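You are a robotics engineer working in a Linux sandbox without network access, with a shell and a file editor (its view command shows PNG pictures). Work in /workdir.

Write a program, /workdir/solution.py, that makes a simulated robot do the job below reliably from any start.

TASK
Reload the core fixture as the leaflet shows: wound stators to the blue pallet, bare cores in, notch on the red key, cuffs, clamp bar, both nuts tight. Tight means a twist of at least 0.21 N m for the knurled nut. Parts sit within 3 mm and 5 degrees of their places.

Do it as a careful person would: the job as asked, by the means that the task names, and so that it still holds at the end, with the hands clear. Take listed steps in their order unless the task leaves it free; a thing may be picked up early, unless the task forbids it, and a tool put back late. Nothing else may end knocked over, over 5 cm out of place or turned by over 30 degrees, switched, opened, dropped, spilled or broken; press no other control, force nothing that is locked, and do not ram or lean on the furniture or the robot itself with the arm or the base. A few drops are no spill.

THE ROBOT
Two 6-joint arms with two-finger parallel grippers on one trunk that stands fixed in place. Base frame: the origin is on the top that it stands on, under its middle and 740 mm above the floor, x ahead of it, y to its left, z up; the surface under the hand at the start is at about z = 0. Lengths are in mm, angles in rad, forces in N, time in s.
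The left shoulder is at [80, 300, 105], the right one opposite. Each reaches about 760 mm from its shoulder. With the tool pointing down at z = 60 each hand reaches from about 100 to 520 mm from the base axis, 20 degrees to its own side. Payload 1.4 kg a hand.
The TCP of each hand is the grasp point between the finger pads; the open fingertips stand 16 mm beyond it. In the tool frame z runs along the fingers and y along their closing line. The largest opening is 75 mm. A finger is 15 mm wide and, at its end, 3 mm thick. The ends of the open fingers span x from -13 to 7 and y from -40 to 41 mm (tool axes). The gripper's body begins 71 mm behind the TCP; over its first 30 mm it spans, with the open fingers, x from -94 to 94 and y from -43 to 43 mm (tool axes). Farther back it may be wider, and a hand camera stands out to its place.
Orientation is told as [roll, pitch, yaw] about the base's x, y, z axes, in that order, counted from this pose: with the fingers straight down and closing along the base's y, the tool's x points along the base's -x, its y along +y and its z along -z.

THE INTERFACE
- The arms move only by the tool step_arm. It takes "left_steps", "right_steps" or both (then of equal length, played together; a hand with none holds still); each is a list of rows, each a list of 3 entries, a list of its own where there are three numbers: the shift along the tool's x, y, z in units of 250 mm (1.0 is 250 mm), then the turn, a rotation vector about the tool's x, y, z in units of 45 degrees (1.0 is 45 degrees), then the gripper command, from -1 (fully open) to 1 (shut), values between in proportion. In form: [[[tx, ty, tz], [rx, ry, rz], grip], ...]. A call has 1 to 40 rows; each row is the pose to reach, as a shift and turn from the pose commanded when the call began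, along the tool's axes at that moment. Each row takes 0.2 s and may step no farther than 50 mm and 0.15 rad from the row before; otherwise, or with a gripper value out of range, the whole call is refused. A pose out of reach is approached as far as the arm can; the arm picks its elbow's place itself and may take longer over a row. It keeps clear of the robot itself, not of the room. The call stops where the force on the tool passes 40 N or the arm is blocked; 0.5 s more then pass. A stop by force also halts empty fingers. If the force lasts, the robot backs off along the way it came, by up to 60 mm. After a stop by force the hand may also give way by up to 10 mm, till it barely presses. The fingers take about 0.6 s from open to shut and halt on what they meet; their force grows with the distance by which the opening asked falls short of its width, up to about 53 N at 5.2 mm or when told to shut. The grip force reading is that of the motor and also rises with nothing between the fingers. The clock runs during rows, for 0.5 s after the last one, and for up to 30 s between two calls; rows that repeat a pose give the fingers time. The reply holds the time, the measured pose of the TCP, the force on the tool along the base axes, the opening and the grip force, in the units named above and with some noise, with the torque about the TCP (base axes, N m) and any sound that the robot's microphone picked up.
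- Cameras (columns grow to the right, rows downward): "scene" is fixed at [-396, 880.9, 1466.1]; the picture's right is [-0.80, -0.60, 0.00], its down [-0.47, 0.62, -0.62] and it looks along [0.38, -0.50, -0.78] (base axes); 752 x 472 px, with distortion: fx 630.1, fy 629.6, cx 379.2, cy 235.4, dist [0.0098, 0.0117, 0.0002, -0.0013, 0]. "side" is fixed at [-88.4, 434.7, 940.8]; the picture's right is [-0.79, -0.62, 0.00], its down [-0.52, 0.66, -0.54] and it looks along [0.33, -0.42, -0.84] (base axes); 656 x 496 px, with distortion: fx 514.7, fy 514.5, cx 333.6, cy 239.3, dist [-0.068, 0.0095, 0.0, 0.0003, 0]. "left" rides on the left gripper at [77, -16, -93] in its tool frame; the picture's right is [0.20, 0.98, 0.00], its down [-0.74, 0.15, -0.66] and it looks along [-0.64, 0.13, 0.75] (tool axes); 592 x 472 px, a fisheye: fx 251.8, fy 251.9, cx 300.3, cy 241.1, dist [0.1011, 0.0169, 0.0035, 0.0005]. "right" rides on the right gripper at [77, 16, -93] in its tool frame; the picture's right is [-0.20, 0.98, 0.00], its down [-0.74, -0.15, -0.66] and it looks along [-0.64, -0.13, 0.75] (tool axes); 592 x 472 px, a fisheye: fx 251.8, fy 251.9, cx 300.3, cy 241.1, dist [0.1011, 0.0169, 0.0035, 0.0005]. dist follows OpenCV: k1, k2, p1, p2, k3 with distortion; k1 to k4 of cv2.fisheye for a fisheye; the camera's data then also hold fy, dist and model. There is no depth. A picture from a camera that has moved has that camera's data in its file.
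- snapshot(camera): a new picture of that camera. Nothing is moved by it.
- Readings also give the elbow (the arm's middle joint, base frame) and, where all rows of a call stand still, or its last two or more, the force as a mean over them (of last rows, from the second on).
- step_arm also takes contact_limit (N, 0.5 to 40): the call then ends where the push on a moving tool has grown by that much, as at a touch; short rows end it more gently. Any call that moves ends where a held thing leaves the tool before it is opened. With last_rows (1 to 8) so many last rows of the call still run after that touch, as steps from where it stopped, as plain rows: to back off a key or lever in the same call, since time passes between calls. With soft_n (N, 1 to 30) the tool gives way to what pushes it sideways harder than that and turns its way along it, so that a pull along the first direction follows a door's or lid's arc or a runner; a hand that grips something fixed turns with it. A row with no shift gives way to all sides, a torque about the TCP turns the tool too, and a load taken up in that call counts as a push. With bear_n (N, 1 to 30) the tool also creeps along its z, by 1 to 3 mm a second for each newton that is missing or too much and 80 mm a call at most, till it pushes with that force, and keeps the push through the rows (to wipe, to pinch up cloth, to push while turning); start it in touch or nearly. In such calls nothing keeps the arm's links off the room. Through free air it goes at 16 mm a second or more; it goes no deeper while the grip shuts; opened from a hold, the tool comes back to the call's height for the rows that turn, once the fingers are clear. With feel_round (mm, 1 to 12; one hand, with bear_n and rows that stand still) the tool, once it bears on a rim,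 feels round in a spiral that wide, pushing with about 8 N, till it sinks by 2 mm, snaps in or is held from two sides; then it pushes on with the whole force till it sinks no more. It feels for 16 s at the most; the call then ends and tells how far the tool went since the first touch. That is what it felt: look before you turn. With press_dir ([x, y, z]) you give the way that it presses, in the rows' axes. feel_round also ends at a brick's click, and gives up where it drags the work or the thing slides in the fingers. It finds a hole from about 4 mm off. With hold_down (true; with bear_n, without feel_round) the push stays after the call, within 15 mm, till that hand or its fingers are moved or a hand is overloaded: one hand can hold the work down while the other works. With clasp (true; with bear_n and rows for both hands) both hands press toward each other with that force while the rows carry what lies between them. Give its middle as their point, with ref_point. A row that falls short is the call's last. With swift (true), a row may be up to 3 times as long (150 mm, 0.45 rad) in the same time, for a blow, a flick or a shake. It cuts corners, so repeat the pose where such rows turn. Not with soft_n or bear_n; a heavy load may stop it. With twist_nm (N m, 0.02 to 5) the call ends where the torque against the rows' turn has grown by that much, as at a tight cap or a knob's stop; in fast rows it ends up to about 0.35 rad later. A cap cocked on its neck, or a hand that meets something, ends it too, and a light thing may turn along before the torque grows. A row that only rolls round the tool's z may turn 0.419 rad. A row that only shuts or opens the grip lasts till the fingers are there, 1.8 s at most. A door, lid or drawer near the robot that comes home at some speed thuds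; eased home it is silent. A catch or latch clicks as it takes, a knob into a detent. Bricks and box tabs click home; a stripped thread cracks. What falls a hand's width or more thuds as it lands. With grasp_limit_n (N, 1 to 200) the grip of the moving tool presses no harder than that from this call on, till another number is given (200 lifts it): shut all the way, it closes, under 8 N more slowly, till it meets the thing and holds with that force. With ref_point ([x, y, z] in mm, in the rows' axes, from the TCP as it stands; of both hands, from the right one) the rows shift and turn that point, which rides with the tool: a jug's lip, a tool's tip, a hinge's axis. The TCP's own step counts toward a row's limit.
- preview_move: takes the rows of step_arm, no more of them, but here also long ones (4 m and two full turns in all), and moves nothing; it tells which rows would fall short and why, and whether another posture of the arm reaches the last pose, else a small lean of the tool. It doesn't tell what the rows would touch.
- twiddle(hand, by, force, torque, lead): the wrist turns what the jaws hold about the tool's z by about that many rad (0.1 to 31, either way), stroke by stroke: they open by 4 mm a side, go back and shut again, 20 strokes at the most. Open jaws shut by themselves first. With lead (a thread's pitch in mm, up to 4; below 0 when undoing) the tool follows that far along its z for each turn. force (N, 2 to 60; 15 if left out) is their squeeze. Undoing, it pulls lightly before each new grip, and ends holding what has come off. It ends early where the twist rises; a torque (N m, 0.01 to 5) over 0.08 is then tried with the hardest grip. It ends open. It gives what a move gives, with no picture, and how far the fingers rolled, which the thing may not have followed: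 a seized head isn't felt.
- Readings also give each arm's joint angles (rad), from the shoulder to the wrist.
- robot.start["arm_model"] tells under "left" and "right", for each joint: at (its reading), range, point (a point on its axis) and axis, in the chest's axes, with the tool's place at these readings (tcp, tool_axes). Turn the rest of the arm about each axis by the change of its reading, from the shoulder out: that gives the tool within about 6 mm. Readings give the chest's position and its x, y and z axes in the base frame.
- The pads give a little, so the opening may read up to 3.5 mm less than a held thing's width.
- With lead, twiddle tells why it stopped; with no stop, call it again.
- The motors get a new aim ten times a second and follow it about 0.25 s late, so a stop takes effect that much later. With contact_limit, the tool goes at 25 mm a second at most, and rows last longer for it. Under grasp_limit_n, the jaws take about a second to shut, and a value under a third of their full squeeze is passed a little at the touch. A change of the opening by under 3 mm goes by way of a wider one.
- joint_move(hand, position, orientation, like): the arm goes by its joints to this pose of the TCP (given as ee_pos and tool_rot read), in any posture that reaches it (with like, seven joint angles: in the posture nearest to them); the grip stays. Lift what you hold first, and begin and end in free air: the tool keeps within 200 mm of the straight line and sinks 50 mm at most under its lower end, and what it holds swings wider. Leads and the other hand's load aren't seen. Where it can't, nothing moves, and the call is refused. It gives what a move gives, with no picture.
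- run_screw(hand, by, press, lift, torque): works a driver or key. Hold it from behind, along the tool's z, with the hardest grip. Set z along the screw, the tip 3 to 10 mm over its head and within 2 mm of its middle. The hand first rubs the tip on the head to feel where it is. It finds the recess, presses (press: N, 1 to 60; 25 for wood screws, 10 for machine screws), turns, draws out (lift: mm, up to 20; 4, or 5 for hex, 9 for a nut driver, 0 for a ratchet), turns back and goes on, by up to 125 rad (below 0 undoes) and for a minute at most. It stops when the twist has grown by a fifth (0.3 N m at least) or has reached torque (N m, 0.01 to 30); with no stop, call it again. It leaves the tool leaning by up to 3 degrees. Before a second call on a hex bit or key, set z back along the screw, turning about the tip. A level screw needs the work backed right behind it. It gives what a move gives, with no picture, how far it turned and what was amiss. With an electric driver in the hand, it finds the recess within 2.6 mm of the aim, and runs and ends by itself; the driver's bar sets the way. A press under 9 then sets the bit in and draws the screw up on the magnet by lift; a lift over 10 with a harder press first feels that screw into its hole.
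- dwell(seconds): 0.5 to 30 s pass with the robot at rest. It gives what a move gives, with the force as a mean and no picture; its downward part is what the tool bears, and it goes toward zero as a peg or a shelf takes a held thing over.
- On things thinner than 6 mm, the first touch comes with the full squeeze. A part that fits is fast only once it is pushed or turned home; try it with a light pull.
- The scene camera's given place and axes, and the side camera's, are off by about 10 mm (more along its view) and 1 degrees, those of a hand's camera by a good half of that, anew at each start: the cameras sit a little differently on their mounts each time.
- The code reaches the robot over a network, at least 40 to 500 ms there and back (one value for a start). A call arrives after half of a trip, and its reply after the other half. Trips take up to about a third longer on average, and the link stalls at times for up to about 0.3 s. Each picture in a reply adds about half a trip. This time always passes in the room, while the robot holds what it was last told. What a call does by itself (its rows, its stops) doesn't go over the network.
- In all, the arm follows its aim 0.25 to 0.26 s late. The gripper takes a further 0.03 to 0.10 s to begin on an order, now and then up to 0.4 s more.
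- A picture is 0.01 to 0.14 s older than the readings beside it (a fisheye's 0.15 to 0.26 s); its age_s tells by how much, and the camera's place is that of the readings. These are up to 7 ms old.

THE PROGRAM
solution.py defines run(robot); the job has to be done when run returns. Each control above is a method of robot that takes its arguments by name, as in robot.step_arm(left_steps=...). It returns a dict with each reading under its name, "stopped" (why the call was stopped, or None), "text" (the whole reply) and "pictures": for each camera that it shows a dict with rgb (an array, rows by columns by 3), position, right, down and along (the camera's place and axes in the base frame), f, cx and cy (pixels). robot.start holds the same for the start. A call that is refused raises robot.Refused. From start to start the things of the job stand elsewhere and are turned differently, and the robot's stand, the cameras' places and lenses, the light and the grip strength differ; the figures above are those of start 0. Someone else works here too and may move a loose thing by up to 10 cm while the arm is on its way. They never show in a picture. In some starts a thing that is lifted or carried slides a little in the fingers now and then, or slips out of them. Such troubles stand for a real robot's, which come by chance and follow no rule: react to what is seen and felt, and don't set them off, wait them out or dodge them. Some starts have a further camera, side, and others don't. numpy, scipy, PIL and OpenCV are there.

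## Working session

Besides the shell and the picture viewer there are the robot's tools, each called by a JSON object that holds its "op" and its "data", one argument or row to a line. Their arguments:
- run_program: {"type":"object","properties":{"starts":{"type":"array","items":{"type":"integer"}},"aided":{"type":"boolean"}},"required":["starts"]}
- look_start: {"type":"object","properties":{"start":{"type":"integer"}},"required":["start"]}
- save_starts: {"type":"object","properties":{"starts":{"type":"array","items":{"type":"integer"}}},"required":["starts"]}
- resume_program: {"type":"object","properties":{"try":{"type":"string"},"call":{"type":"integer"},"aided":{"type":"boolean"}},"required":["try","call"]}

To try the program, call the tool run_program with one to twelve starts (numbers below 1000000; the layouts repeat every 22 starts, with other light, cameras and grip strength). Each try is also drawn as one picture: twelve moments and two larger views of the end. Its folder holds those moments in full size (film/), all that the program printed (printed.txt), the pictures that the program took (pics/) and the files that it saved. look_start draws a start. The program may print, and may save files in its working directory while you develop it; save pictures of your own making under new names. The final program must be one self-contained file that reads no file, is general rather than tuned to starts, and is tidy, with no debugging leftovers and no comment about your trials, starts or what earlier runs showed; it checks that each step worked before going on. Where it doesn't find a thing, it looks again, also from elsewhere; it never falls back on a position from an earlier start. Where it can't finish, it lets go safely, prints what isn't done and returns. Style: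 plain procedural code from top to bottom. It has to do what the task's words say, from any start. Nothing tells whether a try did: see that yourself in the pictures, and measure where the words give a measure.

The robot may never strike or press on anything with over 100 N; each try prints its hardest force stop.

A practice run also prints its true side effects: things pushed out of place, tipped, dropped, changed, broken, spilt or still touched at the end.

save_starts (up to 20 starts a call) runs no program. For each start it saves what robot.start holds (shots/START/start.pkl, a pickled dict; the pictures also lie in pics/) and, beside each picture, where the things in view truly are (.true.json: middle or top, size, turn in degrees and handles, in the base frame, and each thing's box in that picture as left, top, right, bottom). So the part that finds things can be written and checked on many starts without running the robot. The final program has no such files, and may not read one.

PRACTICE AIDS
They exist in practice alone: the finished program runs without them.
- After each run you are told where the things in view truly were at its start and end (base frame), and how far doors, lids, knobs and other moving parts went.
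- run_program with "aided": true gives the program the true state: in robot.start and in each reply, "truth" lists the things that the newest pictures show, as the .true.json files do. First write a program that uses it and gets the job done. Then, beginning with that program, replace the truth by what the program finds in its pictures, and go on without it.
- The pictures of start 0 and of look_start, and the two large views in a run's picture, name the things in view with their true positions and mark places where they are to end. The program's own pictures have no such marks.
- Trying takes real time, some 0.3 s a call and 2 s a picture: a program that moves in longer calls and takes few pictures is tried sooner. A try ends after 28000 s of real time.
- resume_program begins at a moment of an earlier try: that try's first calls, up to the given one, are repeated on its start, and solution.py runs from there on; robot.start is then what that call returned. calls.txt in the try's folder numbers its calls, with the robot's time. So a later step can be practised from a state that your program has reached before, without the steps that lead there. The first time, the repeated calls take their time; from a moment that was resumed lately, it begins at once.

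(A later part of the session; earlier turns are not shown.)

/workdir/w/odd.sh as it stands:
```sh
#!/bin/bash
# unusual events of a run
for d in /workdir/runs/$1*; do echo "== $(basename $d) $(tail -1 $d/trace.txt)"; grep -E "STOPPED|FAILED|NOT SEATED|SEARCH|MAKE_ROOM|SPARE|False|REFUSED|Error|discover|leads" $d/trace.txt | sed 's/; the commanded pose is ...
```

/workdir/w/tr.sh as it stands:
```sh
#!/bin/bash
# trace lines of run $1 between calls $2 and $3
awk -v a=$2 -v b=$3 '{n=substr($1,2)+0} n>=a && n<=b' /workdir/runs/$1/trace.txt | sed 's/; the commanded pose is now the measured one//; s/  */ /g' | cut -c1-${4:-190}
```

{"op": "run_program", "data": {
  "starts": [354,355,356,359,360,364,365,368,369,370,371,375],
  "aided": true
}}

```text
start 354: the program ran to its end; ended at 1121 s after 395 calls; force stops 0; side effects: none; picture: runs/029_start354/film.png
truly, at the start (base frame, mm): small wound stator middle [356.0, -210.0, 25.0], turned 99.0 degrees; small bare core middle [161.0, -123.0, 13.0], turned -179.0 degrees; nylon cuff middle [374.0, 79.0, 9.0], turned 82.0 degrees; small wound stator middle [245.0, -38.0, 43.0], turned -90.0 degrees; small bare core middle [283.0, 159.0, 17.0], turned 56.0 degrees; nylon cuff middle [348.0, -75.0, 9.0], turned 56.0 degrees; small wound stator middle [178.0, 147.0, 32.0], turned 12.0 degrees; small bare core middle [441.0, 176.0, 13.0], turned -103.0 degrees; nylon cuff middle [573.0, -303.0, 9.0], turned -119.0 degrees; small wound stator middle [337.0, -2.0, 28.0], turned -169.0 degrees; small bare core middle [155.0, 354.0, 13.0], turned 120.0 degrees; nylon cuff middle [334.0, -156.0, 9.0], turned -91.0 degrees; clamp bar middle [427.0, -74.0, 16.0], turned -90.0 degrees; knurled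 nut middle [124.0, -205.0, 9.0], turned 74.0 degrees; knurled nut middle [459.0, -449.0, 9.0], turned 103.0 degrees; mandrel nut middle [390.0, 445.0, 12.0], turned -90.0 degrees
truly, at the end (base frame, mm): small wound stator middle [319.0, -316.0, 35.0], turned 58.0 degrees; small bare core middle [245.0, -206.0, 43.0], turned -91.0 degrees; nylon cuff middle [245.0, 46.0, 57.0], turned 38.0 degrees; small wound stator middle [319.0, -394.0, 35.0], turned 25.0 degrees; small bare core middle [245.0, 46.0, 43.0], turned -90.0 degrees; nylon cuff middle [245.0, -38.0, 57.0], turned 45.0 degrees; small wound stator middle [241.0, -315.0, 35.0], turned -111.0 degrees; small bare core middle [245.0, -122.0, 43.0], turned -90.0 degrees; nylon cuff middle [245.0, -206.0, 57.0], turned 51.0 degrees; small wound stator middle [241.0, -394.0, 35.0], turned -79.0 degrees; small bare core middle [245.0, -38.0, 43.0], turned -90.0 degrees; nylon cuff middle [245.0, -122.0, 57.0], turned -95.0 degrees; clamp bar middle [245.0, -80.0, 82.0], turned -90.0 degrees; knurled nut middle [245.0, 4.0, 83.0], turned -122.0 degrees; knurled nut middle [245.0, -164.0, 83.0], turned -94.0 degrees; blue pole middle [239.0, 473.0, 25.0], turned 180.0 degrees
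The fixture is reloaded.

start 355: the program ran to its end; ended at 1095 s after 390 calls; force stops 0; side effects: none; picture: runs/029_start355/film.png
truly, at the start (base frame, mm): small wound stator middle [297.0, 266.0, 29.0], turned -144.0 degrees; small bare core middle [429.0, 185.0, 13.0], turned 101.0 degrees; nylon cuff middle [325.0, 55.0, 9.0], turned -85.0 degrees; small wound stator middle [412.0, -292.0, 31.0], turned 82.0 degrees; small bare core middle [405.0, 280.0, 13.0], turned -5.0 degrees; nylon cuff middle [320.0, -103.0, 9.0], turned -107.0 degrees; small wound stator middle [325.0, 50.0, 42.0], turned -57.0 degrees; small bare core middle [168.0, 1.0, 13.0], turned -139.0 degrees; nylon cuff middle [177.0, -266.0, 9.0], turned -145.0 degrees; small wound stator middle [438.0, -417.0, 25.0], turned 167.0 degrees; small bare core middle [51.0, 118.0, 13.0], turned 55.0 degrees; nylon cuff middle [454.0, -309.0, 13.0], turned 37.0 degrees; clamp bar middle [448.0, -68.0, 16.0], turned -86.0 degrees; knurled nut middle [352.0, -24.0, 9.0], turned 128.0 degrees; knurled nut middle [362.0, -170.0, 9.0], turned 176.0 degrees; grey core tray middle [289.0, 210.0, 7.0], turned -90.0 degrees
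truly, at the end (base frame, mm): small wound stator middle [319.0, -394.0, 35.0], turned 179.0 degrees; small bare core middle [245.0, -122.0, 43.0], turned -90.0 degrees; nylon cuff middle [245.0, 47.0, 57.0], turned 173.0 degrees; small wound stator middle [319.0, -316.0, 35.0], turned 133.0 degrees; small bare core middle [245.0, 46.0, 43.0], turned -90.0 degrees; nylon cuff middle [245.0, -122.0, 57.0], turned -16.0 degrees; small wound stator middle [241.0, -315.0, 35.0], turned 97.0 degrees; small bare core middle [245.0, -38.0, 43.0], turned -89.0 degrees; nylon cuff middle [245.0, -205.0, 57.0], turned 158.0 degrees; small wound stator middle [241.0, -393.0, 35.0], turned 65.0 degrees; small bare core middle [245.0, -206.0, 43.0], turned -90.0 degrees; nylon cuff middle [245.0, -38.0, 57.0], turned 153.0 degrees; clamp bar middle [245.0, -79.0, 82.0], turned -90.0 degrees; knurled nut middle [245.0, 4.0, 83.0], turned -84.0 degrees; knurled nut middle [245.0, -164.0, 83.0], turned -156.0 degrees; blue pole middle [239.0, 473.0, 25.0], turned 180.0 degrees
The fixture is reloaded.

start 356: the program ran to its end; ended at 1135 s after 430 calls; force stops 0; side effects: none; picture: runs/029_start356/film.png
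truly, at the start (base frame, mm): small wound stator middle [101.0, -12.0, 25.0], turned -119.0 degrees; small bare core middle [347.0, 29.0, 13.0], turned 104.0 degrees; nylon cuff middle [444.0, 185.0, 9.0], turned 102.0 degrees; small wound stator middle [306.0, -93.0, 31.0], turned -174.0 degrees; small bare core middle [267.0, 170.0, 17.0], turned 178.0 degrees; nylon cuff middle [348.0, -44.0, 9.0], turned 17.0 degrees; small wound stator middle [403.0, -312.0, 25.0], turned -153.0 degrees; small bare core middle [69.0, 145.0, 13.0], turned 84.0 degrees; nylon cuff middle [128.0, -62.0, 9.0], turned 78.0 degrees; small wound stator middle [503.0, -352.0, 25.0], turned 65.0 degrees; small bare core middle [207.0, 339.0, 13.0], turned -15.0 degrees; nylon cuff middle [322.0, -186.0, 9.0], turned -108.0 degrees; clamp bar middle [446.0, -93.0, 16.0], turned -89.0 degrees; knurled nut middle [138.0, -219.0, 9.0], turned 120.0 degrees; knurled nut middle [379.0, -445.0, 9.0], turned 161.0 degrees; mandrel nut middle [390.0, 445.0, 12.0], turned -90.0 degrees
truly, at the end (base frame, mm): small wound stator middle [241.0, -316.0, 35.0], turned 29.0 degrees; small bare core middle [245.0, -206.0, 43.0], turned -90.0 degrees; nylon cuff middle [245.0, 46.0, 57.0], turned -73.0 degrees; small wound stator middle [241.0, -394.0, 35.0], turned -126.0 degrees; small bare core middle [245.0, -122.0, 43.0], turned -90.0 degrees; nylon cuff middle [245.0, -38.0, 57.0], turned 135.0 degrees; small wound stator middle [319.0, -316.0, 35.0], turned -106.0 degrees; small bare core middle [245.0, 46.0, 43.0], turned -91.0 degrees; nylon cuff middle [245.0, -122.0, 57.0], turned 101.0 degrees; small wound stator middle [319.0, -394.0, 35.0], turned 179.0 degrees; small bare core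 middle [245.0, -38.0, 43.0], turned -89.0 degrees; nylon cuff middle [245.0, -206.0, 57.0], turned 174.0 degrees; clamp bar middle [245.0, -81.0, 82.0], turned -90.0 degrees; knurled nut middle [245.0, 4.0, 83.0], turned -98.0 degrees; knurled nut middle [245.0, -164.0, 83.0], turned -11.0 degrees; blue pole middle [239.0, 473.0, 25.0], turned 180.0 degrees
The fixture is reloaded.

start 359: the program ran to its end; ended at 1355 s after 503 calls; force stops 0; side effects: none; picture: runs/029_start359/film.png
truly, at the start (base frame, mm): small wound stator middle [274.0, 203.0, 25.0], turned 151.0 degrees; small bare core middle [92.0, -88.0, 13.0], turned -178.0 degrees; nylon cuff middle [334.0, -75.0, 9.0], turned -55.0 degrees; small wound stator middle [324.0, -206.0, 25.0], turned 15.0 degrees; small bare core middle [425.0, 50.0, 13.0], turned 97.0 degrees; nylon cuff middle [471.0, 164.0, 9.0], turned 112.0 degrees; small wound stator middle [444.0, -577.0, 28.0], turned -40.0 degrees; small bare core middle [229.0, 99.0, 17.0], turned 25.0 degrees; nylon cuff middle [350.0, -161.0, 13.0], turned -68.0 degrees; small wound stator middle [395.0, -112.0, 28.0], turned -140.0 degrees; small bare core middle [132.0, 131.0, 13.0], turned 155.0 degrees; nylon cuff middle [172.0, -370.0, 9.0], turned 69.0 degrees; clamp bar middle [456.0, -173.0, 16.0], turned -96.0 degrees; knurled nut middle [330.0, -325.0, 9.0], turned -86.0 degrees; knurled nut middle [434.0, -502.0, 9.0], turned -167.0 degrees; mandrel nut middle [390.0, 345.0, 12.0], turned -90.0 degrees
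truly, at the end (base frame, mm): small wound stator middle [319.0, -494.0, 35.0], turned -155.0 degrees; small bare core middle [245.0, -138.0, 43.0], turned -90.0 degrees; nylon cuff middle [245.0, -138.0, 57.0], turned -119.0 degrees; small wound stator middle [319.0, -416.0, 35.0], turned -63.0 degrees; small bare core middle [245.0, -54.0, 43.0], turned -90.0 degrees; nylon cuff middle [245.0, -54.0, 57.0], turned 69.0 degrees; small wound stator middle [242.0, -416.0, 35.0], turned 108.0 degrees; small bare core middle [245.0, -306.0, 43.0], turned -91.0 degrees; nylon cuff middle [245.0, -221.0, 57.0], turned 159.0 degrees; small wound stator middle [241.0, -494.0, 35.0], turned -124.0 degrees; small bare core middle [245.0, -222.0, 43.0], turned -91.0 degrees; nylon cuff middle [245.0, -306.0, 57.0], turned 52.0 degrees; clamp bar middle [245.0, -179.0, 82.0], turned -90.0 degrees; knurled nut middle [245.0, -96.0, 83.0], turned -18.0 degrees; knurled nut middle [245.0, -264.0, 83.0], turned 54.0 degrees; red pole middle [239.0, 497.0, 25.0], turned 180.0 degrees
The fixture is reloaded.

start 360: the program ran to its end; ended at 1179 s after 409 calls; force stops 0; side effects: none; picture: runs/029_start360/film.png
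truly, at the start (base frame, mm): small wound stator middle [160.0, 197.0, 25.0], turned -109.0 degrees; small bare core middle [435.0, 249.0, 13.0], turned 84.0 degrees; nylon cuff middle [335.0, 227.0, 9.0], turned -83.0 degrees; small wound stator middle [245.0, 162.0, 43.0], turned -90.0 degrees; small bare core middle [291.0, 344.0, 17.0], turned -121.0 degrees; nylon cuff middle [171.0, -13.0, 9.0], turned 110.0 degrees; small wound stator middle [323.0, 163.0, 34.0], turned 51.0 degrees; small bare core middle [189.0, 326.0, 13.0], turned -84.0 degrees; nylon cuff middle [377.0, 45.0, 9.0], turned -107.0 degrees; small wound stator middle [315.0, -44.0, 42.0], turned -28.0 degrees; small bare core middle [145.0, 459.0, 13.0], turned 47.0 degrees; nylon cuff middle [320.0, -44.0, 9.0], turned -79.0 degrees; clamp bar middle [475.0, 2.0, 16.0], turned -83.0 degrees; knurled nut middle [358.0, 155.0, 12.0], turned -82.0 degrees; knurled nut middle [432.0, -210.0, 9.0], turned -74.0 degrees; grey core tray middle [305.0, 396.0, 7.0], turned -87.0 degrees
truly, at the end (base frame, mm): small wound stator middle [319.0, -116.0, 35.0], turned -58.0 degrees; small bare core middle [245.0, 246.0, 43.0], turned -90.0 degrees; nylon cuff middle [245.0, 246.0, 57.0], turned -79.0 degrees; small wound stator middle [241.0, -116.0, 35.0], turned 20.0 degrees; small bare core middle [245.0, -6.0, 43.0], turned -90.0 degrees; nylon cuff middle [245.0, 78.0, 57.0], turned -161.0 degrees; small wound stator middle [318.0, -194.0, 35.0], turned 48.0 degrees; small bare core middle [245.0, 162.0, 43.0], turned -90.0 degrees; nylon cuff middle [245.0, 162.0, 57.0], turned -156.0 degrees; small wound stator middle [241.0, -194.0, 35.0], turned 179.0 degrees; small bare core middle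 [245.0, 78.0, 43.0], turned -90.0 degrees; nylon cuff middle [245.0, -6.0, 57.0], turned -117.0 degrees; clamp bar middle [245.0, 121.0, 82.0], turned -90.0 degrees; knurled nut middle [245.0, 204.0, 83.0], turned 103.0 degrees; knurled nut middle [245.0, 36.0, 83.0], turned 53.0 degrees; grey core tray middle [305.0, 396.0, 7.0], turned -87.0 degrees
The fixture is reloaded.

start 364: the program ran to its end; ended at 1060 s after 377 calls; force stops 0; side effects: none; picture: runs/029_start364/film.png
truly, at the start (base frame, mm): small wound stator middle [247.0, 123.0, 36.0], turned -16.0 degrees; small bare core middle [130.0, 6.0, 13.0], turned -54.0 degrees; nylon cuff middle [332.0, 56.0, 9.0], turned -90.0 degrees; small wound stator middle [305.0, 1.0, 31.0], turned 98.0 degrees; small bare core middle [322.0, 204.0, 17.0], turned -170.0 degrees; nylon cuff middle [135.0, -141.0, 9.0], turned -109.0 degrees; small wound stator middle [403.0, -304.0, 25.0], turned -161.0 degrees; small bare core middle [474.0, 152.0, 13.0], turned 11.0 degrees; nylon cuff middle [320.0, -85.0, 9.0], turned 105.0 degrees; small wound stator middle [308.0, -172.0, 30.0], turned 94.0 degrees; small bare core middle [58.0, 107.0, 13.0], turned -17.0 degrees; nylon cuff middle [446.0, -367.0, 9.0], turned 147.0 degrees; clamp bar middle [426.0, -73.0, 16.0], turned -98.0 degrees; knurled nut middle [185.0, -212.0, 9.0], turned -165.0 degrees; knurled nut middle [314.0, -243.0, 9.0], turned -89.0 degrees; grey core tray middle [298.0, 198.0, 7.0], turned -88.0 degrees
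truly, at the end (base frame, mm): small wound stator middle [241.0, -394.0, 35.0], turned -35.0 degrees; small bare core middle [245.0, 46.0, 43.0], turned -90.0 degrees; nylon cuff middle [245.0, 46.0, 57.0], turned -150.0 degrees; small wound stator middle [319.0, -316.0, 35.0], turned 146.0 degrees; small bare core middle [245.0, -122.0, 43.0], turned -90.0 degrees; nylon cuff middle [245.0, -206.0, 57.0], turned 43.0 degrees; small wound stator middle [241.0, -316.0, 35.0], turned -92.0 degrees; small bare core middle [245.0, -38.0, 43.0], turned -90.0 degrees; nylon cuff middle [245.0, -122.0, 57.0], turned -163.0 degrees; small wound stator middle [319.0, -394.0, 35.0], turned 134.0 degrees; small bare core middle [245.0, -206.0, 43.0], turned -91.0 degrees; nylon cuff middle [245.0, -38.0, 57.0], turned -87.0 degrees; clamp bar middle [245.0, -79.0, 82.0], turned -90.0 degrees; knurled nut middle [245.0, 4.0, 83.0], turned 43.0 degrees; knurled nut middle [245.0, -164.0, 83.0], turned 55.0 degrees; blue pole middle [239.0, 473.0, 25.0], turned 180.0 degrees
The fixture is reloaded.

start 365: the program ran to its end; ended at 1052 s after 383 calls; force stops 0; side effects: none; picture: runs/029_start365/film.png
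truly, at the start (base frame, mm): small wound stator middle [148.0, 4.0, 25.0], turned 25.0 degrees; small bare core middle [106.0, 173.0, 13.0], turned -103.0 degrees; nylon cuff middle [356.0, 52.0, 9.0], turned -97.0 degrees; small wound stator middle [314.0, -38.0, 31.0], turned -66.0 degrees; small bare core middle [160.0, 294.0, 13.0], turned 87.0 degrees; nylon cuff middle [361.0, -41.0, 13.0], turned -101.0 degrees; small wound stator middle [397.0, -336.0, 25.0], turned 138.0 degrees; small bare core middle [429.0, 195.0, 17.0], turned 37.0 degrees; nylon cuff middle [351.0, -135.0, 9.0], turned 127.0 degrees; small wound stator middle [311.0, -215.0, 30.0], turned -99.0 degrees; small bare core middle [335.0, 242.0, 17.0], turned -105.0 degrees; nylon cuff middle [115.0, -142.0, 9.0], turned -146.0 degrees; clamp bar middle [452.0, -100.0, 16.0], turned -82.0 degrees; knurled nut middle [481.0, -331.0, 9.0], turned 38.0 degrees; knurled nut middle [443.0, -439.0, 9.0], turned 87.0 degrees; grey core tray middle [375.0, 194.0, 7.0], turned -95.0 degrees
truly, at the end (base frame, mm): small wound stator middle [241.0, -316.0, 35.0], turned -30.0 degrees; small bare core middle [245.0, -206.0, 43.0], turned -90.0 degrees; nylon cuff middle [245.0, 47.0, 57.0], turned -40.0 degrees; small wound stator middle [320.0, -394.0, 35.0], turned -154.0 degrees; small bare core middle [245.0, -38.0, 43.0], turned -90.0 degrees; nylon cuff middle [245.0, -38.0, 57.0], turned -18.0 degrees; small wound stator middle [319.0, -316.0, 35.0], turned -171.0 degrees; small bare core middle [245.0, -122.0, 43.0], turned -90.0 degrees; nylon cuff middle [245.0, -122.0, 57.0], turned -141.0 degrees; small wound stator middle [241.0, -394.0, 35.0], turned 137.0 degrees; small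 bare core middle [245.0, 46.0, 43.0], turned -91.0 degrees; nylon cuff middle [245.0, -205.0, 57.0], turned 7.0 degrees; clamp bar middle [245.0, -79.0, 82.0], turned -90.0 degrees; knurled nut middle [245.0, -164.0, 83.0], turned -58.0 degrees; knurled nut middle [245.0, 4.0, 83.0], turned -135.0 degrees; blue pole middle [239.0, 473.0, 25.0], turned 180.0 degrees
The fixture is reloaded.

start 368: the program ran to its end; ended at 1130 s after 373 calls; force stops 0; side effects: none; picture: runs/029_start368/film.png
truly, at the start (base frame, mm): small wound stator middle [165.0, 231.0, 25.0], turned 100.0 degrees; small bare core middle [292.0, 247.0, 17.0], turned -61.0 degrees; nylon cuff middle [472.0, 266.0, 9.0], turned -49.0 degrees; small wound stator middle [147.0, -77.0, 32.0], turned 20.0 degrees; small bare core middle [468.0, 364.0, 13.0], turned 4.0 degrees; nylon cuff middle [106.0, 140.0, 9.0], turned -21.0 degrees; small wound stator middle [357.0, -337.0, 42.0], turned 80.0 degrees; small bare core middle [103.0, 41.0, 13.0], turned 12.0 degrees; nylon cuff middle [329.0, -59.0, 9.0], turned 95.0 degrees; small wound stator middle [330.0, 95.0, 25.0], turned 93.0 degrees; small bare core middle [255.0, 468.0, 13.0], turned -162.0 degrees; nylon cuff middle [320.0, -141.0, 9.0], turned -37.0 degrees; clamp bar middle [430.0, 20.0, 16.0], turned -90.0 degrees; knurled nut middle [377.0, -345.0, 9.0], turned -172.0 degrees; knurled nut middle [181.0, -56.0, 9.0], turned -105.0 degrees; grey core tray middle [287.0, 300.0, 7.0], turned -90.0 degrees
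truly, at the end (base frame, mm): small wound stator middle [241.0, -294.0, 35.0], turned 19.0 degrees; small bare core middle [245.0, 62.0, 43.0], turned -89.0 degrees; nylon cuff middle [245.0, 62.0, 57.0], turned -148.0 degrees; small wound stator middle [241.0, -216.0, 35.0], turned -69.0 degrees; small bare core middle [245.0, -22.0, 43.0], turned -90.0 degrees; nylon cuff middle [245.0, 146.0, 58.0], turned -65.0 degrees; small wound stator middle [319.0, -294.0, 35.0], turned 78.0 degrees; small bare core middle [245.0, -106.0, 43.0], turned -90.0 degrees; nylon cuff middle [245.0, -106.0, 57.0], turned -165.0 degrees; small wound stator middle [319.0, -216.0, 35.0], turned 179.0 degrees; small bare core middle [245.0, 146.0, 43.0], turned -90.0 degrees; nylon cuff middle [245.0, -23.0, 57.0], turned 65.0 degrees; clamp bar middle [245.0, 21.0, 82.0], turned -90.0 degrees; knurled nut middle [245.0, -64.0, 83.0], turned 2.0 degrees; knurled nut middle [245.0, 104.0, 83.0], turned 152.0 degrees; blue pole middle [239.0, 573.0, 25.0], turned 180.0 degrees
The fixture is reloaded.

start 369: the program ran to its end; ended at 1269 s after 393 calls; force stops 0; side effects: none; picture: runs/029_start369/film.png
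truly, at the start (base frame, mm): small wound stator middle [246.0, 241.0, 33.0], turned 73.0 degrees; small bare core middle [340.0, 314.0, 17.0], turned -119.0 degrees; nylon cuff middle [431.0, 343.0, 9.0], turned -113.0 degrees; small wound stator middle [306.0, 15.0, 31.0], turned -104.0 degrees; small bare core middle [291.0, 462.0, 13.0], turned 107.0 degrees; nylon cuff middle [316.0, 101.0, 9.0], turned -53.0 degrees; small wound stator middle [349.0, -24.0, 25.0], turned 69.0 degrees; small bare core middle [97.0, 167.0, 13.0], turned -156.0 degrees; nylon cuff middle [173.0, -142.0, 9.0], turned 130.0 degrees; small wound stator middle [161.0, 1.0, 25.0], turned -93.0 degrees; small bare core middle [197.0, 441.0, 13.0], turned -58.0 degrees; nylon cuff middle [310.0, -84.0, 10.0], turned 49.0 degrees; clamp bar middle [453.0, 69.0, 16.0], turned -96.0 degrees; knurled nut middle [412.0, -131.0, 9.0], turned -37.0 degrees; knurled nut middle [385.0, -288.0, 9.0], turned 156.0 degrees; grey core tray middle [287.0, 300.0, 7.0], turned -90.0 degrees
truly, at the end (base frame, mm): small wound stator middle [241.0, -216.0, 35.0], turned -77.0 degrees; small bare core middle [245.0, 146.0, 43.0], turned -90.0 degrees; nylon cuff middle [244.0, -22.0, 57.0], turned 96.0 degrees; small wound stator middle [241.0, -294.0, 35.0], turned 167.0 degrees; small bare core middle [245.0, -106.0, 43.0], turned -90.0 degrees; nylon cuff middle [245.0, 62.0, 57.0], turned -141.0 degrees; small wound stator middle [319.0, -216.0, 35.0], turned 175.0 degrees; small bare core middle [245.0, -22.0, 43.0], turned -89.0 degrees; nylon cuff middle [245.0, 146.0, 57.0], turned -139.0 degrees; small wound stator middle [319.0, -294.0, 35.0], turned -117.0 degrees; small bare core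 middle [245.0, 62.0, 43.0], turned -91.0 degrees; nylon cuff middle [245.0, -106.0, 57.0], turned 106.0 degrees; clamp bar middle [245.0, 20.0, 82.0], turned -90.0 degrees; knurled nut middle [245.0, -64.0, 83.0], turned 173.0 degrees; knurled nut middle [245.0, 104.0, 83.0], turned 11.0 degrees; blue pole middle [239.0, 573.0, 25.0], turned 180.0 degrees
The fixture is reloaded.

start 370: the program ran to its end; ended at 1084 s after 391 calls; force stops 0; side effects: none; picture: runs/029_start370/film.png
truly, at the start (base frame, mm): small wound stator middle [330.0, -143.0, 25.0], turned 125.0 degrees; small bare core middle [331.0, 156.0, 17.0], turned -65.0 degrees; nylon cuff middle [497.0, 128.0, 9.0], turned -73.0 degrees; small wound stator middle [447.0, -283.0, 25.0], turned 179.0 degrees; small bare core middle [355.0, 54.0, 13.0], turned 88.0 degrees; nylon cuff middle [364.0, -29.0, 9.0], turned -85.0 degrees; small wound stator middle [354.0, -24.0, 42.0], turned 83.0 degrees; small bare core middle [113.0, 76.0, 13.0], turned -21.0 degrees; nylon cuff middle [377.0, -441.0, 9.0], turned -158.0 degrees; small wound stator middle [182.0, -235.0, 30.0], turned -99.0 degrees; small bare core middle [297.0, 354.0, 13.0], turned -119.0 degrees; nylon cuff middle [348.0, -197.0, 9.0], turned -78.0 degrees; clamp bar middle [430.0, -80.0, 16.0], turned -90.0 degrees; knurled nut middle [172.0, -59.0, 9.0], turned 40.0 degrees; knurled nut middle [377.0, -297.0, 9.0], turned 165.0 degrees; mandrel nut middle [390.0, 445.0, 12.0], turned -90.0 degrees
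truly, at the end (base frame, mm): small wound stator middle [319.0, -394.0, 35.0], turned -150.0 degrees; small bare core middle [245.0, -38.0, 43.0], turned -90.0 degrees; nylon cuff middle [245.0, 46.0, 57.0], turned -37.0 degrees; small wound stator middle [319.0, -316.0, 35.0], turned 162.0 degrees; small bare core middle [245.0, -122.0, 43.0], turned -90.0 degrees; nylon cuff middle [245.0, -38.0, 57.0], turned 29.0 degrees; small wound stator middle [241.0, -394.0, 35.0], turned -24.0 degrees; small bare core middle [245.0, -206.0, 43.0], turned -91.0 degrees; nylon cuff middle [245.0, -122.0, 57.0], turned -37.0 degrees; small wound stator middle [241.0, -316.0, 35.0], turned -44.0 degrees; small bare core middle [245.0, 46.0, 43.0], turned -91.0 degrees; nylon cuff middle [245.0, -206.0, 57.0], turned 166.0 degrees; clamp bar middle [245.0, -81.0, 82.0], turned -90.0 degrees; knurled nut middle [245.0, 4.0, 83.0], turned -100.0 degrees; knurled nut middle [245.0, -164.0, 83.0], turned -48.0 degrees; blue pole middle [239.0, 473.0, 25.0], turned 180.0 degrees
The fixture is reloaded.

start 371: the program ran to its end; ended at 1662 s after 468 calls; force stops 1, the hardest at 44 N; side effects: none; picture: runs/029_start371/film.png
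truly, at the start (base frame, mm): small wound stator middle [310.0, 128.0, 30.0], turned 129.0 degrees; small bare core middle [98.0, 492.0, 13.0], turned 18.0 degrees; nylon cuff middle [144.0, 190.0, 9.0], turned 160.0 degrees; small wound stator middle [161.0, 94.0, 25.0], turned -78.0 degrees; small bare core middle [498.0, 435.0, 13.0], turned 26.0 degrees; nylon cuff middle [381.0, -87.0, 9.0], turned -92.0 degrees; small wound stator middle [446.0, -102.0, 25.0], turned -164.0 degrees; small bare core middle [177.0, 341.0, 13.0], turned 38.0 degrees; nylon cuff middle [342.0, 59.0, 9.0], turned -107.0 degrees; small wound stator middle [302.0, -46.0, 31.0], turned 138.0 degrees; small bare core middle [203.0, 572.0, 13.0], turned 92.0 degrees; nylon cuff middle [143.0, -8.0, 9.0], turned 58.0 degrees; clamp bar middle [454.0, 155.0, 16.0], turned -79.0 degrees; knurled nut middle [480.0, -219.0, 9.0], turned 14.0 degrees; knurled nut middle [376.0, -225.0, 9.0], turned 177.0 degrees; grey core tray middle [295.0, 390.0, 7.0], turned -91.0 degrees
truly, at the end (base frame, mm): small wound stator middle [241.0, -194.0, 35.0], turned -124.0 degrees; small bare core middle [98.0, 492.0, 13.0], turned 18.0 degrees; nylon cuff middle [144.0, 190.0, 9.0], turned 160.0 degrees; small wound stator middle [274.0, -149.0, 46.0], turned 91.0 degrees; small bare core middle [498.0, 435.0, 13.0], turned 26.0 degrees; nylon cuff middle [381.0, -87.0, 9.0], turned -92.0 degrees; small wound stator middle [319.0, -195.0, 35.0], turned 148.0 degrees; small bare core middle [177.0, 341.0, 13.0], turned 38.0 degrees; nylon cuff middle [342.0, 59.0, 9.0], turned -107.0 degrees; small wound stator middle [319.0, -116.0, 35.0], turned 171.0 degrees; small bare core middle [203.0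, 572.0, 13.0], turned 92.0 degrees; nylon cuff middle [143.0, -8.0, 9.0], turned 58.0 degrees; clamp bar middle [454.0, 155.0, 16.0], turned -79.0 degrees; knurled nut middle [480.0, -219.0, 9.0], turned 14.0 degrees; knurled nut middle [376.0, -225.0, 9.0], turned 177.0 degrees; grey core tray middle [295.0, 390.0, 7.0], turned -91.0 degrees
Not done: wound stators onto the pallet; bare cores into the fixture; cuffs onto the cores; clamp bar onto the studs; both nuts tight.

start 375: the program ran to its end; ended at 1256 s after 431 calls; force stops 0; side effects: none; picture: runs/029_start375/film.png
truly, at the start (base frame, mm): small wound stator middle [161.0, 182.0, 29.0], turned 17.0 degrees; small bare core middle [258.0, 179.0, 17.0], turned -74.0 degrees; nylon cuff middle [154.0, -17.0, 9.0], turned 104.0 degrees; small wound stator middle [319.0, -127.0, 25.0], turned -121.0 degrees; small bare core middle [336.0, 50.0, 13.0], turned 98.0 degrees; nylon cuff middle [333.0, -33.0, 9.0], turned -99.0 degrees; small wound stator middle [381.0, -368.0, 29.0], turned -105.0 degrees; small bare core middle [473.0, 235.0, 13.0], turned -161.0 degrees; nylon cuff middle [482.0, 147.0, 9.0], turned -37.0 degrees; small wound stator middle [308.0, -31.0, 41.0], turned 6.0 degrees; small bare core middle [283.0, 264.0, 17.0], turned 22.0 degrees; nylon cuff middle [375.0, -292.0, 9.0], turned -106.0 degrees; clamp bar middle [430.0, -80.0, 16.0], turned -90.0 degrees; knurled nut middle [297.0, -267.0, 9.0], turned -12.0 degrees; knurled nut middle [359.0, -206.0, 9.0], turned 128.0 degrees; mandrel nut middle [390.0, 445.0, 12.0], turned -90.0 degrees
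truly, at the end (base frame, mm): small wound stator middle [319.0, -316.0, 35.0], turned -144.0 degrees; small bare core middle [245.0, 46.0, 43.0], turned -90.0 degrees; nylon cuff middle [245.0, -206.0, 57.0], turned -86.0 degrees; small wound stator middle [241.0, -316.0, 35.0], turned 178.0 degrees; small bare core middle [245.0, -206.0, 43.0], turned -91.0 degrees; nylon cuff middle [245.0, -38.0, 57.0], turned -23.0 degrees; small wound stator middle [319.0, -394.0, 35.0], turned -147.0 degrees; small bare core middle [245.0, -122.0, 43.0], turned -90.0 degrees; nylon cuff middle [245.0, 46.0, 57.0], turned 155.0 degrees; small wound stator middle [241.0, -394.0, 35.0], turned 9.0 degrees; small bare core middle [245.0, -38.0, 43.0], turned -90.0 degrees; nylon cuff middle [245.0, -122.0, 57.0], turned -18.0 degrees; clamp bar middle [246.0, -79.0, 82.0], turned -90.0 degrees; knurled nut middle [245.0, 4.0, 83.0], turned -38.0 degrees; knurled nut middle [245.0, -164.0, 83.0], turned -172.0 degrees; blue pole middle [239.0, 473.0, 25.0], turned 180.0 degrees
The fixture is reloaded.
```

```bash
cd /workdir; cp w/final_024.py solution.py; cd w; ./odd.sh 029 120 | grep -v "leads\|discover .* \.\.\.\|BRING FAILED\|SEARCH_NEAR" | head -100
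```

```text
== 029_start354 [395] end 1547s real 123s cpu
== 029_start355 [390] end 1503s real 114s cpu
[160] SEARCH_BENCH
[170]  discover cuff [319.1  58.6   9. ] t0 y61 s0.76 T[326  55   9] y-85 t0
== 029_start356 [430] end 1627s real 113s cpu
[250] SPARE_GOAL
== 029_start359 [503] end 1817s real 139s cpu
[181] STOPPED row 5 (right hand): the held thing left the tool
[186]  discover core [ 81.1 -98.   11.1] t0 y-88 s0.78 T[ 89 -96  13] y-176 t0
[287] PICK FAILED
[302] PICK FAILED
[302] MAKE_ROOM
[317] PICK FAILED
[332] PICK FAILED
[335]  discover bar [ 467.5 -119.5    0.2] t0 y-8 s0.93 T[ 477 -104   16] y-96 t0
== 029_start360 [409] end 1636s real 123s cpu
[158] SEARCH_BENCH
[161]  discover cuff [312.2 -40.5   8.8] t0 y-30 s0.75 T[320 -44   9] y-79 t0
== 029_start364 [377] end 1488s real 112s cpu
== 029_start365 [383] end 1546s real 106s cpu
[317]  start_nut False
== 029_start368 [373] end 1563s real 114s cpu
[232] SEARCH_BENCH
[235]  discover nut [ 396.2 -332.     9.3] t0 y-52 s0.67 T[ 377 -345    9] y-171 t0
== 029_start369 [393] end 1709s real 125s cpu
== 029_start370 [391] end 1561s real 121s cpu
[115]  find False s0.03 d [0. 0. 0.] r [0. 0. 0.] t0 loc[0. 0. 0.] T[235 355  13] y-129 t0
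[115]  discover core [238.5 356.1  10. ] t0 y-39 s0.65 T[235 355  13] y-129 t0
[173] SEARCH_BENCH
[179]  discover cuff [365.9 -27.6   8.8] t0 y166 s0.83 T[364 -29   9] y-85 t0
== 029_start371 [468] end 2221s real 514s cpu
[47] STOPPED row 22 (right hand): the held thing left the tool
[52]  discover stator [ 254.3 -155.1   45.7] t52 y-39 s0.72 T[ 276 -152   45] y85 t129
[100] STOPPED row 8 (right hand): the held thing left the tool
[103] PICK FAILED
[156] PICK FAILED
[156] MAKE_ROOM
[176] STOPPED row 7 (right hand): the force on the tool passed its limit at 44 N (the readings are from after the stop)
[177] PICK FAILED
[191] PICK FAILED
[196]  discover stator [ 252.9 -151.8   42.3] t26 y-31 s0.42 T[ 274 -149   46] y89 t151
[208] PICK FAILED
[230] PICK FAILED
[230] MAKE_ROOM
[245] PICK FAILED
[274]  discover stator [ 258.6 -166.8   26.5] t11 y-122 s0.44 T[ 274 -149   46] y90 t152
[304] PICK FAILED
[304] MAKE_ROOM
[330] PICK FAILED
[344]  find False s0.15 d [0. 0. 0.] r [0. 0. 0.] t152 loc[99. 58.  3.] T[ 274 -149   46] y91 t151
[344]  discover stator [ 111.6 -344.6   27.2] t90 y-59 s0.31 T[ 241 -194   35] y-124 t0
[350] INSPECTED stator False
[356] SEARCH_BENCH
[363]  discover stator [ 253.9 -154.2   42.1] t30 y-10 s0.41 T[ 274 -149   46] y91 t151
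[387] PICK FAILED
[387] MAKE_ROOM
[407] PICK FAILED
[431] PICK FAILED
[438] SEARCH_BENCH
[442]  discover stator [ 247.1 -148.5   24.5] t0 y168 s0.32 T[ 274 -149   46] y91 t151
[466] PICK FAILED
[466] MAKE_ROOM
== 029_start375 [431] end 1760s real 134s cpu
[314] PICK FAILED
[331] PICK FAILED
[331] MAKE_ROOM
```

```bash
cd /workdir/w; ./tr.sh 029_start371 40 250 150 | grep -v "leads\|discover .* \.\.\.\|step_arm stopped" | awk 'NR<14 || !/examine [12]|SEATED|hold|wobble|INSPECTED/' | head -110
```

```text
[40] map True 220s stator[143. 94. 25.]0.62; stator[283. -49. 32.]0.58; stator[293. 125. 30.]0.54; stator[ 426. -107. 27.]0.46; core[193. 571. 13.]0.6
[40] plan stator [143.4 93.7 25.3] t0 y70 right c4 seat ('stator', 2) th0.0 
[42] find True s0.57 d [ 0.2 -0.1 -0.9] r [-0. -0. -0.] t0 loc[286. 187. 2.] T[161 94 25] y-78 t0
[42] plan stator [143.6 93.6 24.4] t0 y70 right c-1 seat ('stator', 2) th0.0 
[44] shut at [ 0.8 -1. 0.2]
[45] width 55.1
[47] BRING FAILED
[49] SEARCH_NEAR
[52] discover stator [ 254.3 -155.1 45.7] t52 y-39 s0.72 T[ 276 -152 45] y85 t129
[54] examine 1 [ 254.7 -154.9 43.8] t128 y-39 s0.55 T[ 276 -152 45] y85 t129
[58] examine 2 [ 255.3 -155.6 45.1] t129 y-39 s0.59 T[ 276 -152 45] y85 t129
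[61] examine 3 [ 255.5 -155.5 45.8] t130 y-40 s0.57 T[ 276 -152 45] y85 t129
[61] INSPECTED stator True
[61] plan stator [283.1 -48.6 32. ] t17 y28 right c5 seat ('stator', 1) th0.0 
[63] find True s0.55 d [-0.8 -0.5 -2. ] r [-0.4 1.8 0.3] t19 loc[468. 291. 4.] T[302 -46 31] y138 t17
[63] plan stator [282.3 -49.1 30. ] t19 y29 right c1 seat ('stator', 1) th0.0 
[65] shut at [-0.8 -0.6 -0.9]
[66] width 55.4
[89] plan stator [ 255.5 -155.5 45.8] t130 y-40 right c35 seat None th2.2 [ 430. -420. 28.4] t86 y-31
[91] find True s0.69 d [-0.3 0.4 0. ] r [ 0.2 -0. -0.2] t130 loc[277. 139. 2.] T[ 276 -152 45] y85 t129
[91] plan stator [ 255.2 -155.1 45.8] t130 y-40 right c30 seat None th2.2 [ 430. -420. 28.4] t86 y-31
[98] shut at [-0.3 3.5 1.4]
[99] width 55.3
[103] find True s0.57 d [ 1.8 2.1 -7.2] r [-21.6 -6.4 10. ] t151 loc[299. 173. 0.] T[ 275 -150 46] y90 t152
[103] PICK FAILED
[103] plan stator [ 426.5 -106.8 26.7] t0 y157 right c5 seat ('stator', 0) th0.0 
[106] find True s0.41 d [ 1.3 1.6 -1.4] r [-0. 0. 0.] t0 loc[44. 31. 0.] T[ 446 -102 25] y-164 t0
[106] plan stator [ 427.8 -105.3 25.3] t0 y157 right c1 seat ('stator', 0) th0.0 
[110] shut at [ 0.1 1.1 -0.4]
[111] width 55.4
[120] plan stator [293.5 124.8 30.4] t16 y34 right c7 seat ('stator', 2) th0.3 
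[122] find True s0.54 d [-2.1 1.4 -1.5] r [ 2.1 -1.4 -0.6] t15 loc[430. 279. 2.] T[310 128 30] y129 t15
[122] plan stator [291.4 126.3 28.9] t15 y33 right c3 seat ('stator', 2) th0.2 
[128] shut at [ 0.6 -0.9 -2.4]
[129] width 55.3
[145] examine 3 [ 253.7 -152.8 45.7] t150 y-40 s0.62 T[ 274 -149 46] y89 t151
[145] plan stator [ 253.7 -152.8 45.7] t150 y-40 right c59 seat None th2.4 [ 200. -400. 27.9] t92 y-49
[147] find True s0.65 d [ 0.4 1.5 -0. ] r [ 0.3 -0.2 -0.2] t150 loc[317. 163. 3.] T[ 274 -149 46] y89 t151
[147] plan stator [ 254.1 -151.4 45.7] t150 y-40 right c55 seat None th2.5 [ 200. -400. 29.] t97 y-44
[149] find True s0.52 d [ 0.6 -0.1 -0.1] r [-1.2 -1.4 -0.1] t152 loc[367. 217. 2.] T[ 274 -149 46] y89 t151
[149] plan stator [ 254.7 -151.4 45.6] t152 y-40 right c52 seat None th2.4 [ 200. -400. 27.9] t92 y-49
[151] find True s0.60 d [-0. 0.1 -0.5] r [ 1.7 1.2 -0.2] t150 loc[293. 159. 1.] T[ 274 -149 46] y89 t151
[151] plan stator [ 254.7 -151.3 45.1] t150 y-40 right c55 seat None th2.5 [ 200. -400. 29.] t97 y-44
[153] find True s0.51 d [ 0.6 0.2 -0.1] r [-0.5 -3.4 -1.2] t153 loc[351. 209. 2.] T[ 274 -149 46] y89 t151
[153] plan stator [ 255.3 -151.1 45. ] t153 y-40 right c57 seat None th2.6 [ 200. -400. 29.7] t103 y-39
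[156] PICK FAILED
[156] MAKE_ROOM
[165] examine 3 [ 253.7 -152.6 45.7] t151 y-40 s0.69 T[ 274 -149 46] y89 t151
[165] plan stator [ 253.7 -152.6 45.7] t151 y-40 right c67 seat None th2.2 [ 460. -310. 28.8] t86 y178
[168] find True s0.50 d [-0.4 1.1 0.4] r [ 0.7 0.1 -0.3] t150 loc[235. 108. 3.] T[ 274 -149 46] y89 t151
[168] plan stator [ 253.3 -151.5 46.2] t150 y-40 right c63 seat None th2.3 [ 460. -310. 28.4] t92 y-179
[170] find True s0.39 d [ 1.4 0.6 -0.3] r [-3.3 0.4 1.5] t153 loc[314. 183. 1.] T[ 274 -149 46] y89 t151
[170] plan stator [ 254.7 -150.9 45.9] t153 y-40 right c55 seat None th2.3 [ 460. -310. 27.9] t92 y-179
[172] find True s0.57 d [-0.6 -0.9 -0.4] r [ 2.1 0.8 -0.5] t150 loc[238. 124. 0.] T[ 274 -149 46] y89 t151
[172] plan stator [ 254.1 -151.9 45.4] t150 y-40 right c63 seat None th2.3 [ 460. -310. 28.4] t92 y-179
[174] find True s0.62 d [0.3 0.4 0.1] r [-0.1 -0.5 -0.1] t151 loc[316. 185. 2.] T[ 274 -149 46] y89 t151
[174] plan stator [ 254.5 -151.5 45.5] t151 y-40 right c64 seat None th2.3 [ 460. -310. 28.4] t92 y-179
[176] step_arm stops so far: 1, the hardest at 44 N | stopped in row 7 (right hand): the force on the tool passed its limit at 44 N (the readings are 
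[177] step_arm stops so far: 1, the hardest at 44 N
[177] PICK FAILED
[178] joint_move stops so far: 1, the hardest at 44 N
[179] step_arm stops so far: 1, the hardest at 44 N
[181] step_arm stops so far: 1, the hardest at 44 N
[183] step_arm stops so far: 1, the hardest at 44 N
[184] examine 3 [ 253.8 -152.6 45.7] t150 y-40 s0.65 T[ 274 -149 46] y89 t151
[184] plan stator [ 253.8 -152.6 45.7] t150 y-40 left c71 seat None th2.3 [340. 210. 27.9] t92 y179
[185] step_arm stops so far: 1, the hardest at 44 N
[186] joint_move stops so far: 1, the hardest at 44 N
[187] step_arm stops so far: 1, the hardest at 44 N
[188] find True s0.65 d [ 0.4 -0.1 -0.8] r [ 0.6 -0.4 -0.4] t150 loc[98. 64. 3.] T[ 274 -149 46] y89 t151
[188] plan stator [ 254.1 -152.7 44.9] t150 y-40 left c70 seat None th2.2 [340. 210. 27.9] t92 y-1
[189] step_arm stops so far: 1, the hardest at 44 N
[190] step_arm stops so far: 1, the hardest at 44 N
[191] step_arm stops so far: 1, the hardest at 44 N
[191] PICK FAILED
[191] SEARCH_NEAR
[192] joint_move stops so far: 1, the hardest at 44 N
[193] step_arm stops so far: 1, the hardest at 44 N
[194] joint_move stops so far: 1, the hardest at 44 N
[195] step_arm stops so far: 1, the hardest at 44 N
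[196] discover stator [ 252.9 -151.8 42.3] t26 y-31 s0.42 T[ 274 -149 46] y89 t151
[197] step_arm stops so far: 1, the hardest at 44 N
[199] step_arm stops so far: 1, the hardest at 44 N
[201] step_arm stops so far: 1, the hardest at 44 N
[202] step_arm stops so far: 1, the hardest at 44 N
[203] examine 3 [ 253.5 -152.8 45.9] t151 y-31 s0.65 T[ 274 -149 46] y89 t151
[203] plan stator [ 253.5 -152.8 45.9] t151 y-31 left c65 seat None th2.0 [ 100. -120. 28.4] t86 y103
[204] step_arm stops so far: 1, the hardest at 44 N
[205] find True s0.35 d [ 0.1 -0.7 -0.6] r [ 0.1 -0.6 -0.3] t152 loc[100. 55. 2.] T[ 274 -149 46] y89 t151
[205] plan stator [ 253.6 -153.5 45.3] t152 y-31 left c55 seat None th2.0 [ 100. -120. 28.4] t86 y103
[206] step_arm stops so far: 1, the hardest at 44 N
[207] step_arm stops so far: 1, the hardest at 44 N
[208] step_arm stops so far: 1, the hardest at 44 N
[208] PICK FAILED
[209] joint_move stops so far: 1, the hardest at 44 N
[210] step_arm stops so far: 1, the hardest at 44 N
[211] joint_move stops so far: 1, the hardest at 44 N
[212] step_arm stops so far: 1, the hardest at 44 N
[214] step_arm stops so far: 1, the hardest at 44 N
[216] step_arm stops so far: 1, the hardest at 44 N
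[217] step_arm stops so far: 1, the hardest at 44 N
[218] examine 3 [ 253.5 -152.6 45.9] t151 y-31 s0.61 T[ 274 -149 46] y89 t151
[218] plan stator [ 253.5 -152.6 45.9] t151 y-31 right c76 seat None th2.8 [ 320. -360. 30.8] t109 y-71
[219] step_arm stops so far: 1, the hardest at 44 N
[220] step_arm stops so far: 1, the hardest at 44 N
[221] find True s0.45 d [-2. 1.1 -0.3] r [-0.9 -0.5 0.2] t152 loc[532. 295. 0.] T[ 274 -149 46] y89 t151
[221] plan stator [ 251.5 -151.5 45.7] t152 y-31 right c65 seat None th2.6 [ 320. -360. 29.4] t97 y-64
[222] step_arm stops so far: 1, the hardest at 44 N
[223] find True s0.46 d [ 0.5 -0.3 -1.2] r [-2.1 0. 0.8] t153 loc[381. 205. 0.] T[ 274 -149 46] y89 t151
[223] plan stator [ 252. -151.8 44.4] t153 y-31 right c64 seat None th2.1 [ 250. -350. 28.4] t86 y-135
```

```bash
cd /workdir/w; ./tr.sh 029_start359 278 350 150 | grep -v "examine [12]\|INSPECTED" | head -48; echo; ./tr.sh 029_start375 305 350 150| grep -v "examine [12]\|INSPECTED" | head -30; echo;  ./tr.sh 029_start356 222 256 150 | grep -v "examine [12]\|INSPECTED"
```

```text
[279] find True s0.51 d [ 10.4 -13.2 0.2] r [ 0. 0.1 -0.1] t0 loc[84. 48. 0.] T[ 477 -104 16] y-96 t0
[279] plan bar [ 455. -201.9 0.4] t0 y-8 right c-0 seat ('bar', 0) th0.2 
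[281] find True s0.53 d [ 0.3 -0.9 -0. ] r [ 0.1 -0.1 0.1] t0 loc[65. 44. 0.] T[ 477 -104 16] y-96 t0
[281] plan bar [ 455.3 -202.8 0.4] t0 y-8 right c-0 seat ('bar', 0) th0.2 
[283] shut at [-2.2 0.5 -1.1]
[284] width 0.1
[287] find True s0.53 d [0.2 0.4 0.1] r [ 0. -0.1 -0. ] t0 loc[65. 40. 0.] T[ 477 -104 16] y-96 t0
[287] PICK FAILED
[294] examine 3 [ 455.8 -202.9 -0.3] t2 y-8 s0.60 T[ 477 -104 16] y-96 t0
[294] plan bar [ 455.8 -202.9 -0.3] t2 y-8 right c5 seat ('bar', 0) th0.2 
[296] find True s0.54 d [0.1 0.7 0.3] r [-0. 0.5 0. ] t1 loc[111. 62. 0.] T[ 477 -104 16] y-96 t0
[296] plan bar [ 455.9 -202.1 0. ] t1 y-8 right c-0 seat ('bar', 0) th0.2 
[298] shut at [ 0.5 -0.2 -2.3]
[299] width 0.0
[302] find True s0.55 d [-0.1 0.1 0.3] r [0.1 0.3 0.1] t1 loc[110. 60. 0.] T[ 477 -104 16] y-96 t0
[302] PICK FAILED
[302] MAKE_ROOM
[309] examine 3 [ 455.8 -202.9 -0.1] t1 y-8 s0.59 T[ 477 -104 16] y-96 t0
[309] plan bar [ 455.8 -202.9 -0.1] t1 y-8 right c5 seat ('bar', 0) th0.2 
[311] find True s0.56 d [0. 0.7 0.3] r [-0. 0.4 0.1] t1 loc[115. 64. 0.] T[ 477 -104 16] y-96 t0
[311] plan bar [ 455.8 -202.3 0.2] t1 y-8 right c-0 seat ('bar', 0) th0.2 
[313] shut at [-1.1 0.2 -1.6]
[314] width 0.0
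[317] find True s0.55 d [-0.1 -0.4 -0.1] r [ 0. 0.2 -0.1] t1 loc[114. 63. 0.] T[ 477 -104 16] y-96 t0
[317] PICK FAILED
[324] examine 3 [ 455.8 -202.8 0. ] t1 y-8 s0.54 T[ 477 -104 16] y-96 t0
[324] plan bar [ 455.8 -202.8 0. ] t1 y-8 right c5 seat ('bar', 0) th0.2 
[326] find True s0.54 d [-0.3 0.5 -0.1] r [ 0.1 0.3 -0. ] t1 loc[109. 61. 0.] T[ 477 -104 16] y-96 t0
[326] plan bar [ 455.5 -202.4 -0.1] t1 y-8 right c-0 seat ('bar', 0) th0.2 
[328] shut at [0.4 1. 0.3]
[329] width 0.0
[332] find True s0.55 d [ 0.3 -0.1 0.4] r [0.1 0.2 0.1] t1 loc[117. 62. 0.] T[ 477 -104 16] y-96 t0
[332] PICK FAILED
[332] SEARCH_NEAR
[335] discover bar ...
[335] discover bar [ 467.5 -119.5 0.2] t0 y-8 s0.93 T[ 477 -104 16] y-96 t0
[341] examine 3 [ 467.3 -119.1 -0.5] t1 y-8 s0.90 T[ 477 -104 16] y-96 t0
[341] plan bar [ 467.3 -119.1 -0.5] t1 y-8 right c5 seat ('bar', 0) th0.2 
[343] find True s0.92 d [-0.7 1.8 0.3] r [0.2 0.2 0.3] t0 loc[0. 0. 0.] T[ 477 -104 16] y-96 t0
[343] plan bar [ 466.6 -117.2 -0.2] t0 y-8 right c0 seat ('bar', 0) th0.2 
[347] shut at [-0.2 1.3 -1.9]
[348] width 21.2

[310] shut at [-0.3 -7.5 4.9]
[311] width 0.0
[314] find True s0.76 d [-17. -0.4 0.6] r [ 0. 0. -0.] t0 loc[165. 104. 1.] T[ 281 -267 11] y4 t4
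[314] PICK FAILED
[321] examine 3 [ 269. -274.2 13.2] t16 y46 s0.49 T[ 281 -267 11] y4 t4
[321] plan nut [ 269. -274.2 13.2] t16 y46 right c39 seat None th0.1 [ 460. -500. 9.] t0 y180
[323] find True s0.63 d [ 0.4 -0.8 -3.1] r [-16.1 -3.2 -1.1] t0 loc[215. 138. 1.] T[ 281 -267 11] y4 t4
[323] plan nut [ 269.4 -275. 10.1] t0 y46 right c30 seat ('nut', 1) th0.0 
[325] find True s0.57 d [ 0.3 -1.3 -0.4] r [-0. -0. -0.] t0 loc[148. 99. 1.] T[ 281 -267 11] y4 t4
[325] plan nut [ 269.7 -276.3 9.7] t0 y46 right c32 seat ('nut', 1) th0.0 
[327] shut at [ 0.5 -0.9 -1.3]
[328] width 38.7
[331] find True s0.59 d [ 0.2 0. -0.1] r [0. 0. 0.] t0 loc[143. 100. 0.] T[ 281 -267 11] y4 t4
[331] PICK FAILED
[331] MAKE_ROOM
[338] examine 3 [ 269.6 -275.6 10.5] t0 y46 s0.74 T[ 281 -267 11] y4 t4
[338] plan nut [ 269.6 -275.6 10.5] t0 y46 right c49 seat ('nut', 1) th0.0 
[340] find True s0.70 d [0.2 0.3 0.7] r [ 2.7 -0.8 -0. ] t3 loc[272. 175. 1.] T[ 281 -267 11] y4 t4
[340] plan nut [ 269.8 -275.3 11.2] t3 y46 right c40 seat None th0.7 [ 460. -500. 9.7] t6 y-110
[342] find True s0.74 d [ 0.7 -0.6 -0.2] r [-2.4 -2.4 -0.2] t3 loc[224. 140. 1.] T[ 281 -267 11] y4 t4
[342] plan nut [ 270.5 -275.9 11. ] t3 y46 right c37 seat None th0.7 [ 460. -500. 9.7] t6 y-110
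[349] shut at [-3.1 -0.7 1.2]
[350] width 27.2

[222] width 21.0
[225] hold s0.85 d [ 1.1 -0.3 -0.3] r [ 0.4 0.5 -0.7] loc[308. 165. 0.] now [-3. -0.5 35.4] r[-1 1 1]
[228] wobble True [ 1. -1.8 15. ] r[ 1 -2 1] F [-2.9 0.4 14.4] w21.5
[232] hold s0.85 d [ 1.3 -0.4 -0.1] r [ 0.9 1. -0.9] loc[318. 174. 1.] now [-1.2 -2.3 36.5] r[-1 1 0]
[235] wobble True [ 0.9 -2.1 14.6] r[ 1 -2 1] F [-1.3 0.6 13.2] w21.2
[239] hold s0.85 d [ 1.6 -0.4 -0.2] r [ 1. 1.6 -1.1] loc[315. 168. 1.] now [-1.7 -1.4 35.9] r[-1 1 0]
[242] wobble True [ 0.6 -2.5 14.7] r[ 0 -2 1] F [-1.5 0.1 14.6] w21.3
[246] hold s0.85 d [ 1.8 -0.4 -0.2] r [ 1. 2.1 -1.1] loc[310. 175. 0.] now [-1.9 -2.2 37.1] r[-1 1 0]
[249] wobble True [-0.6 -0.9 10.3] r[ 1 -1 -1] F [-1.2 -5.4 9.2] w21.2
[250] SET_DOWN
[250] SPARE_GOAL
[253] hold s0.75 d [ 1.9 0.3 -0.2] r [-0.8 1.9 -0.7] loc[10. 3. 0.] now [ 223.3 -418.6 -44.1] r[ 1 0 -79]
```

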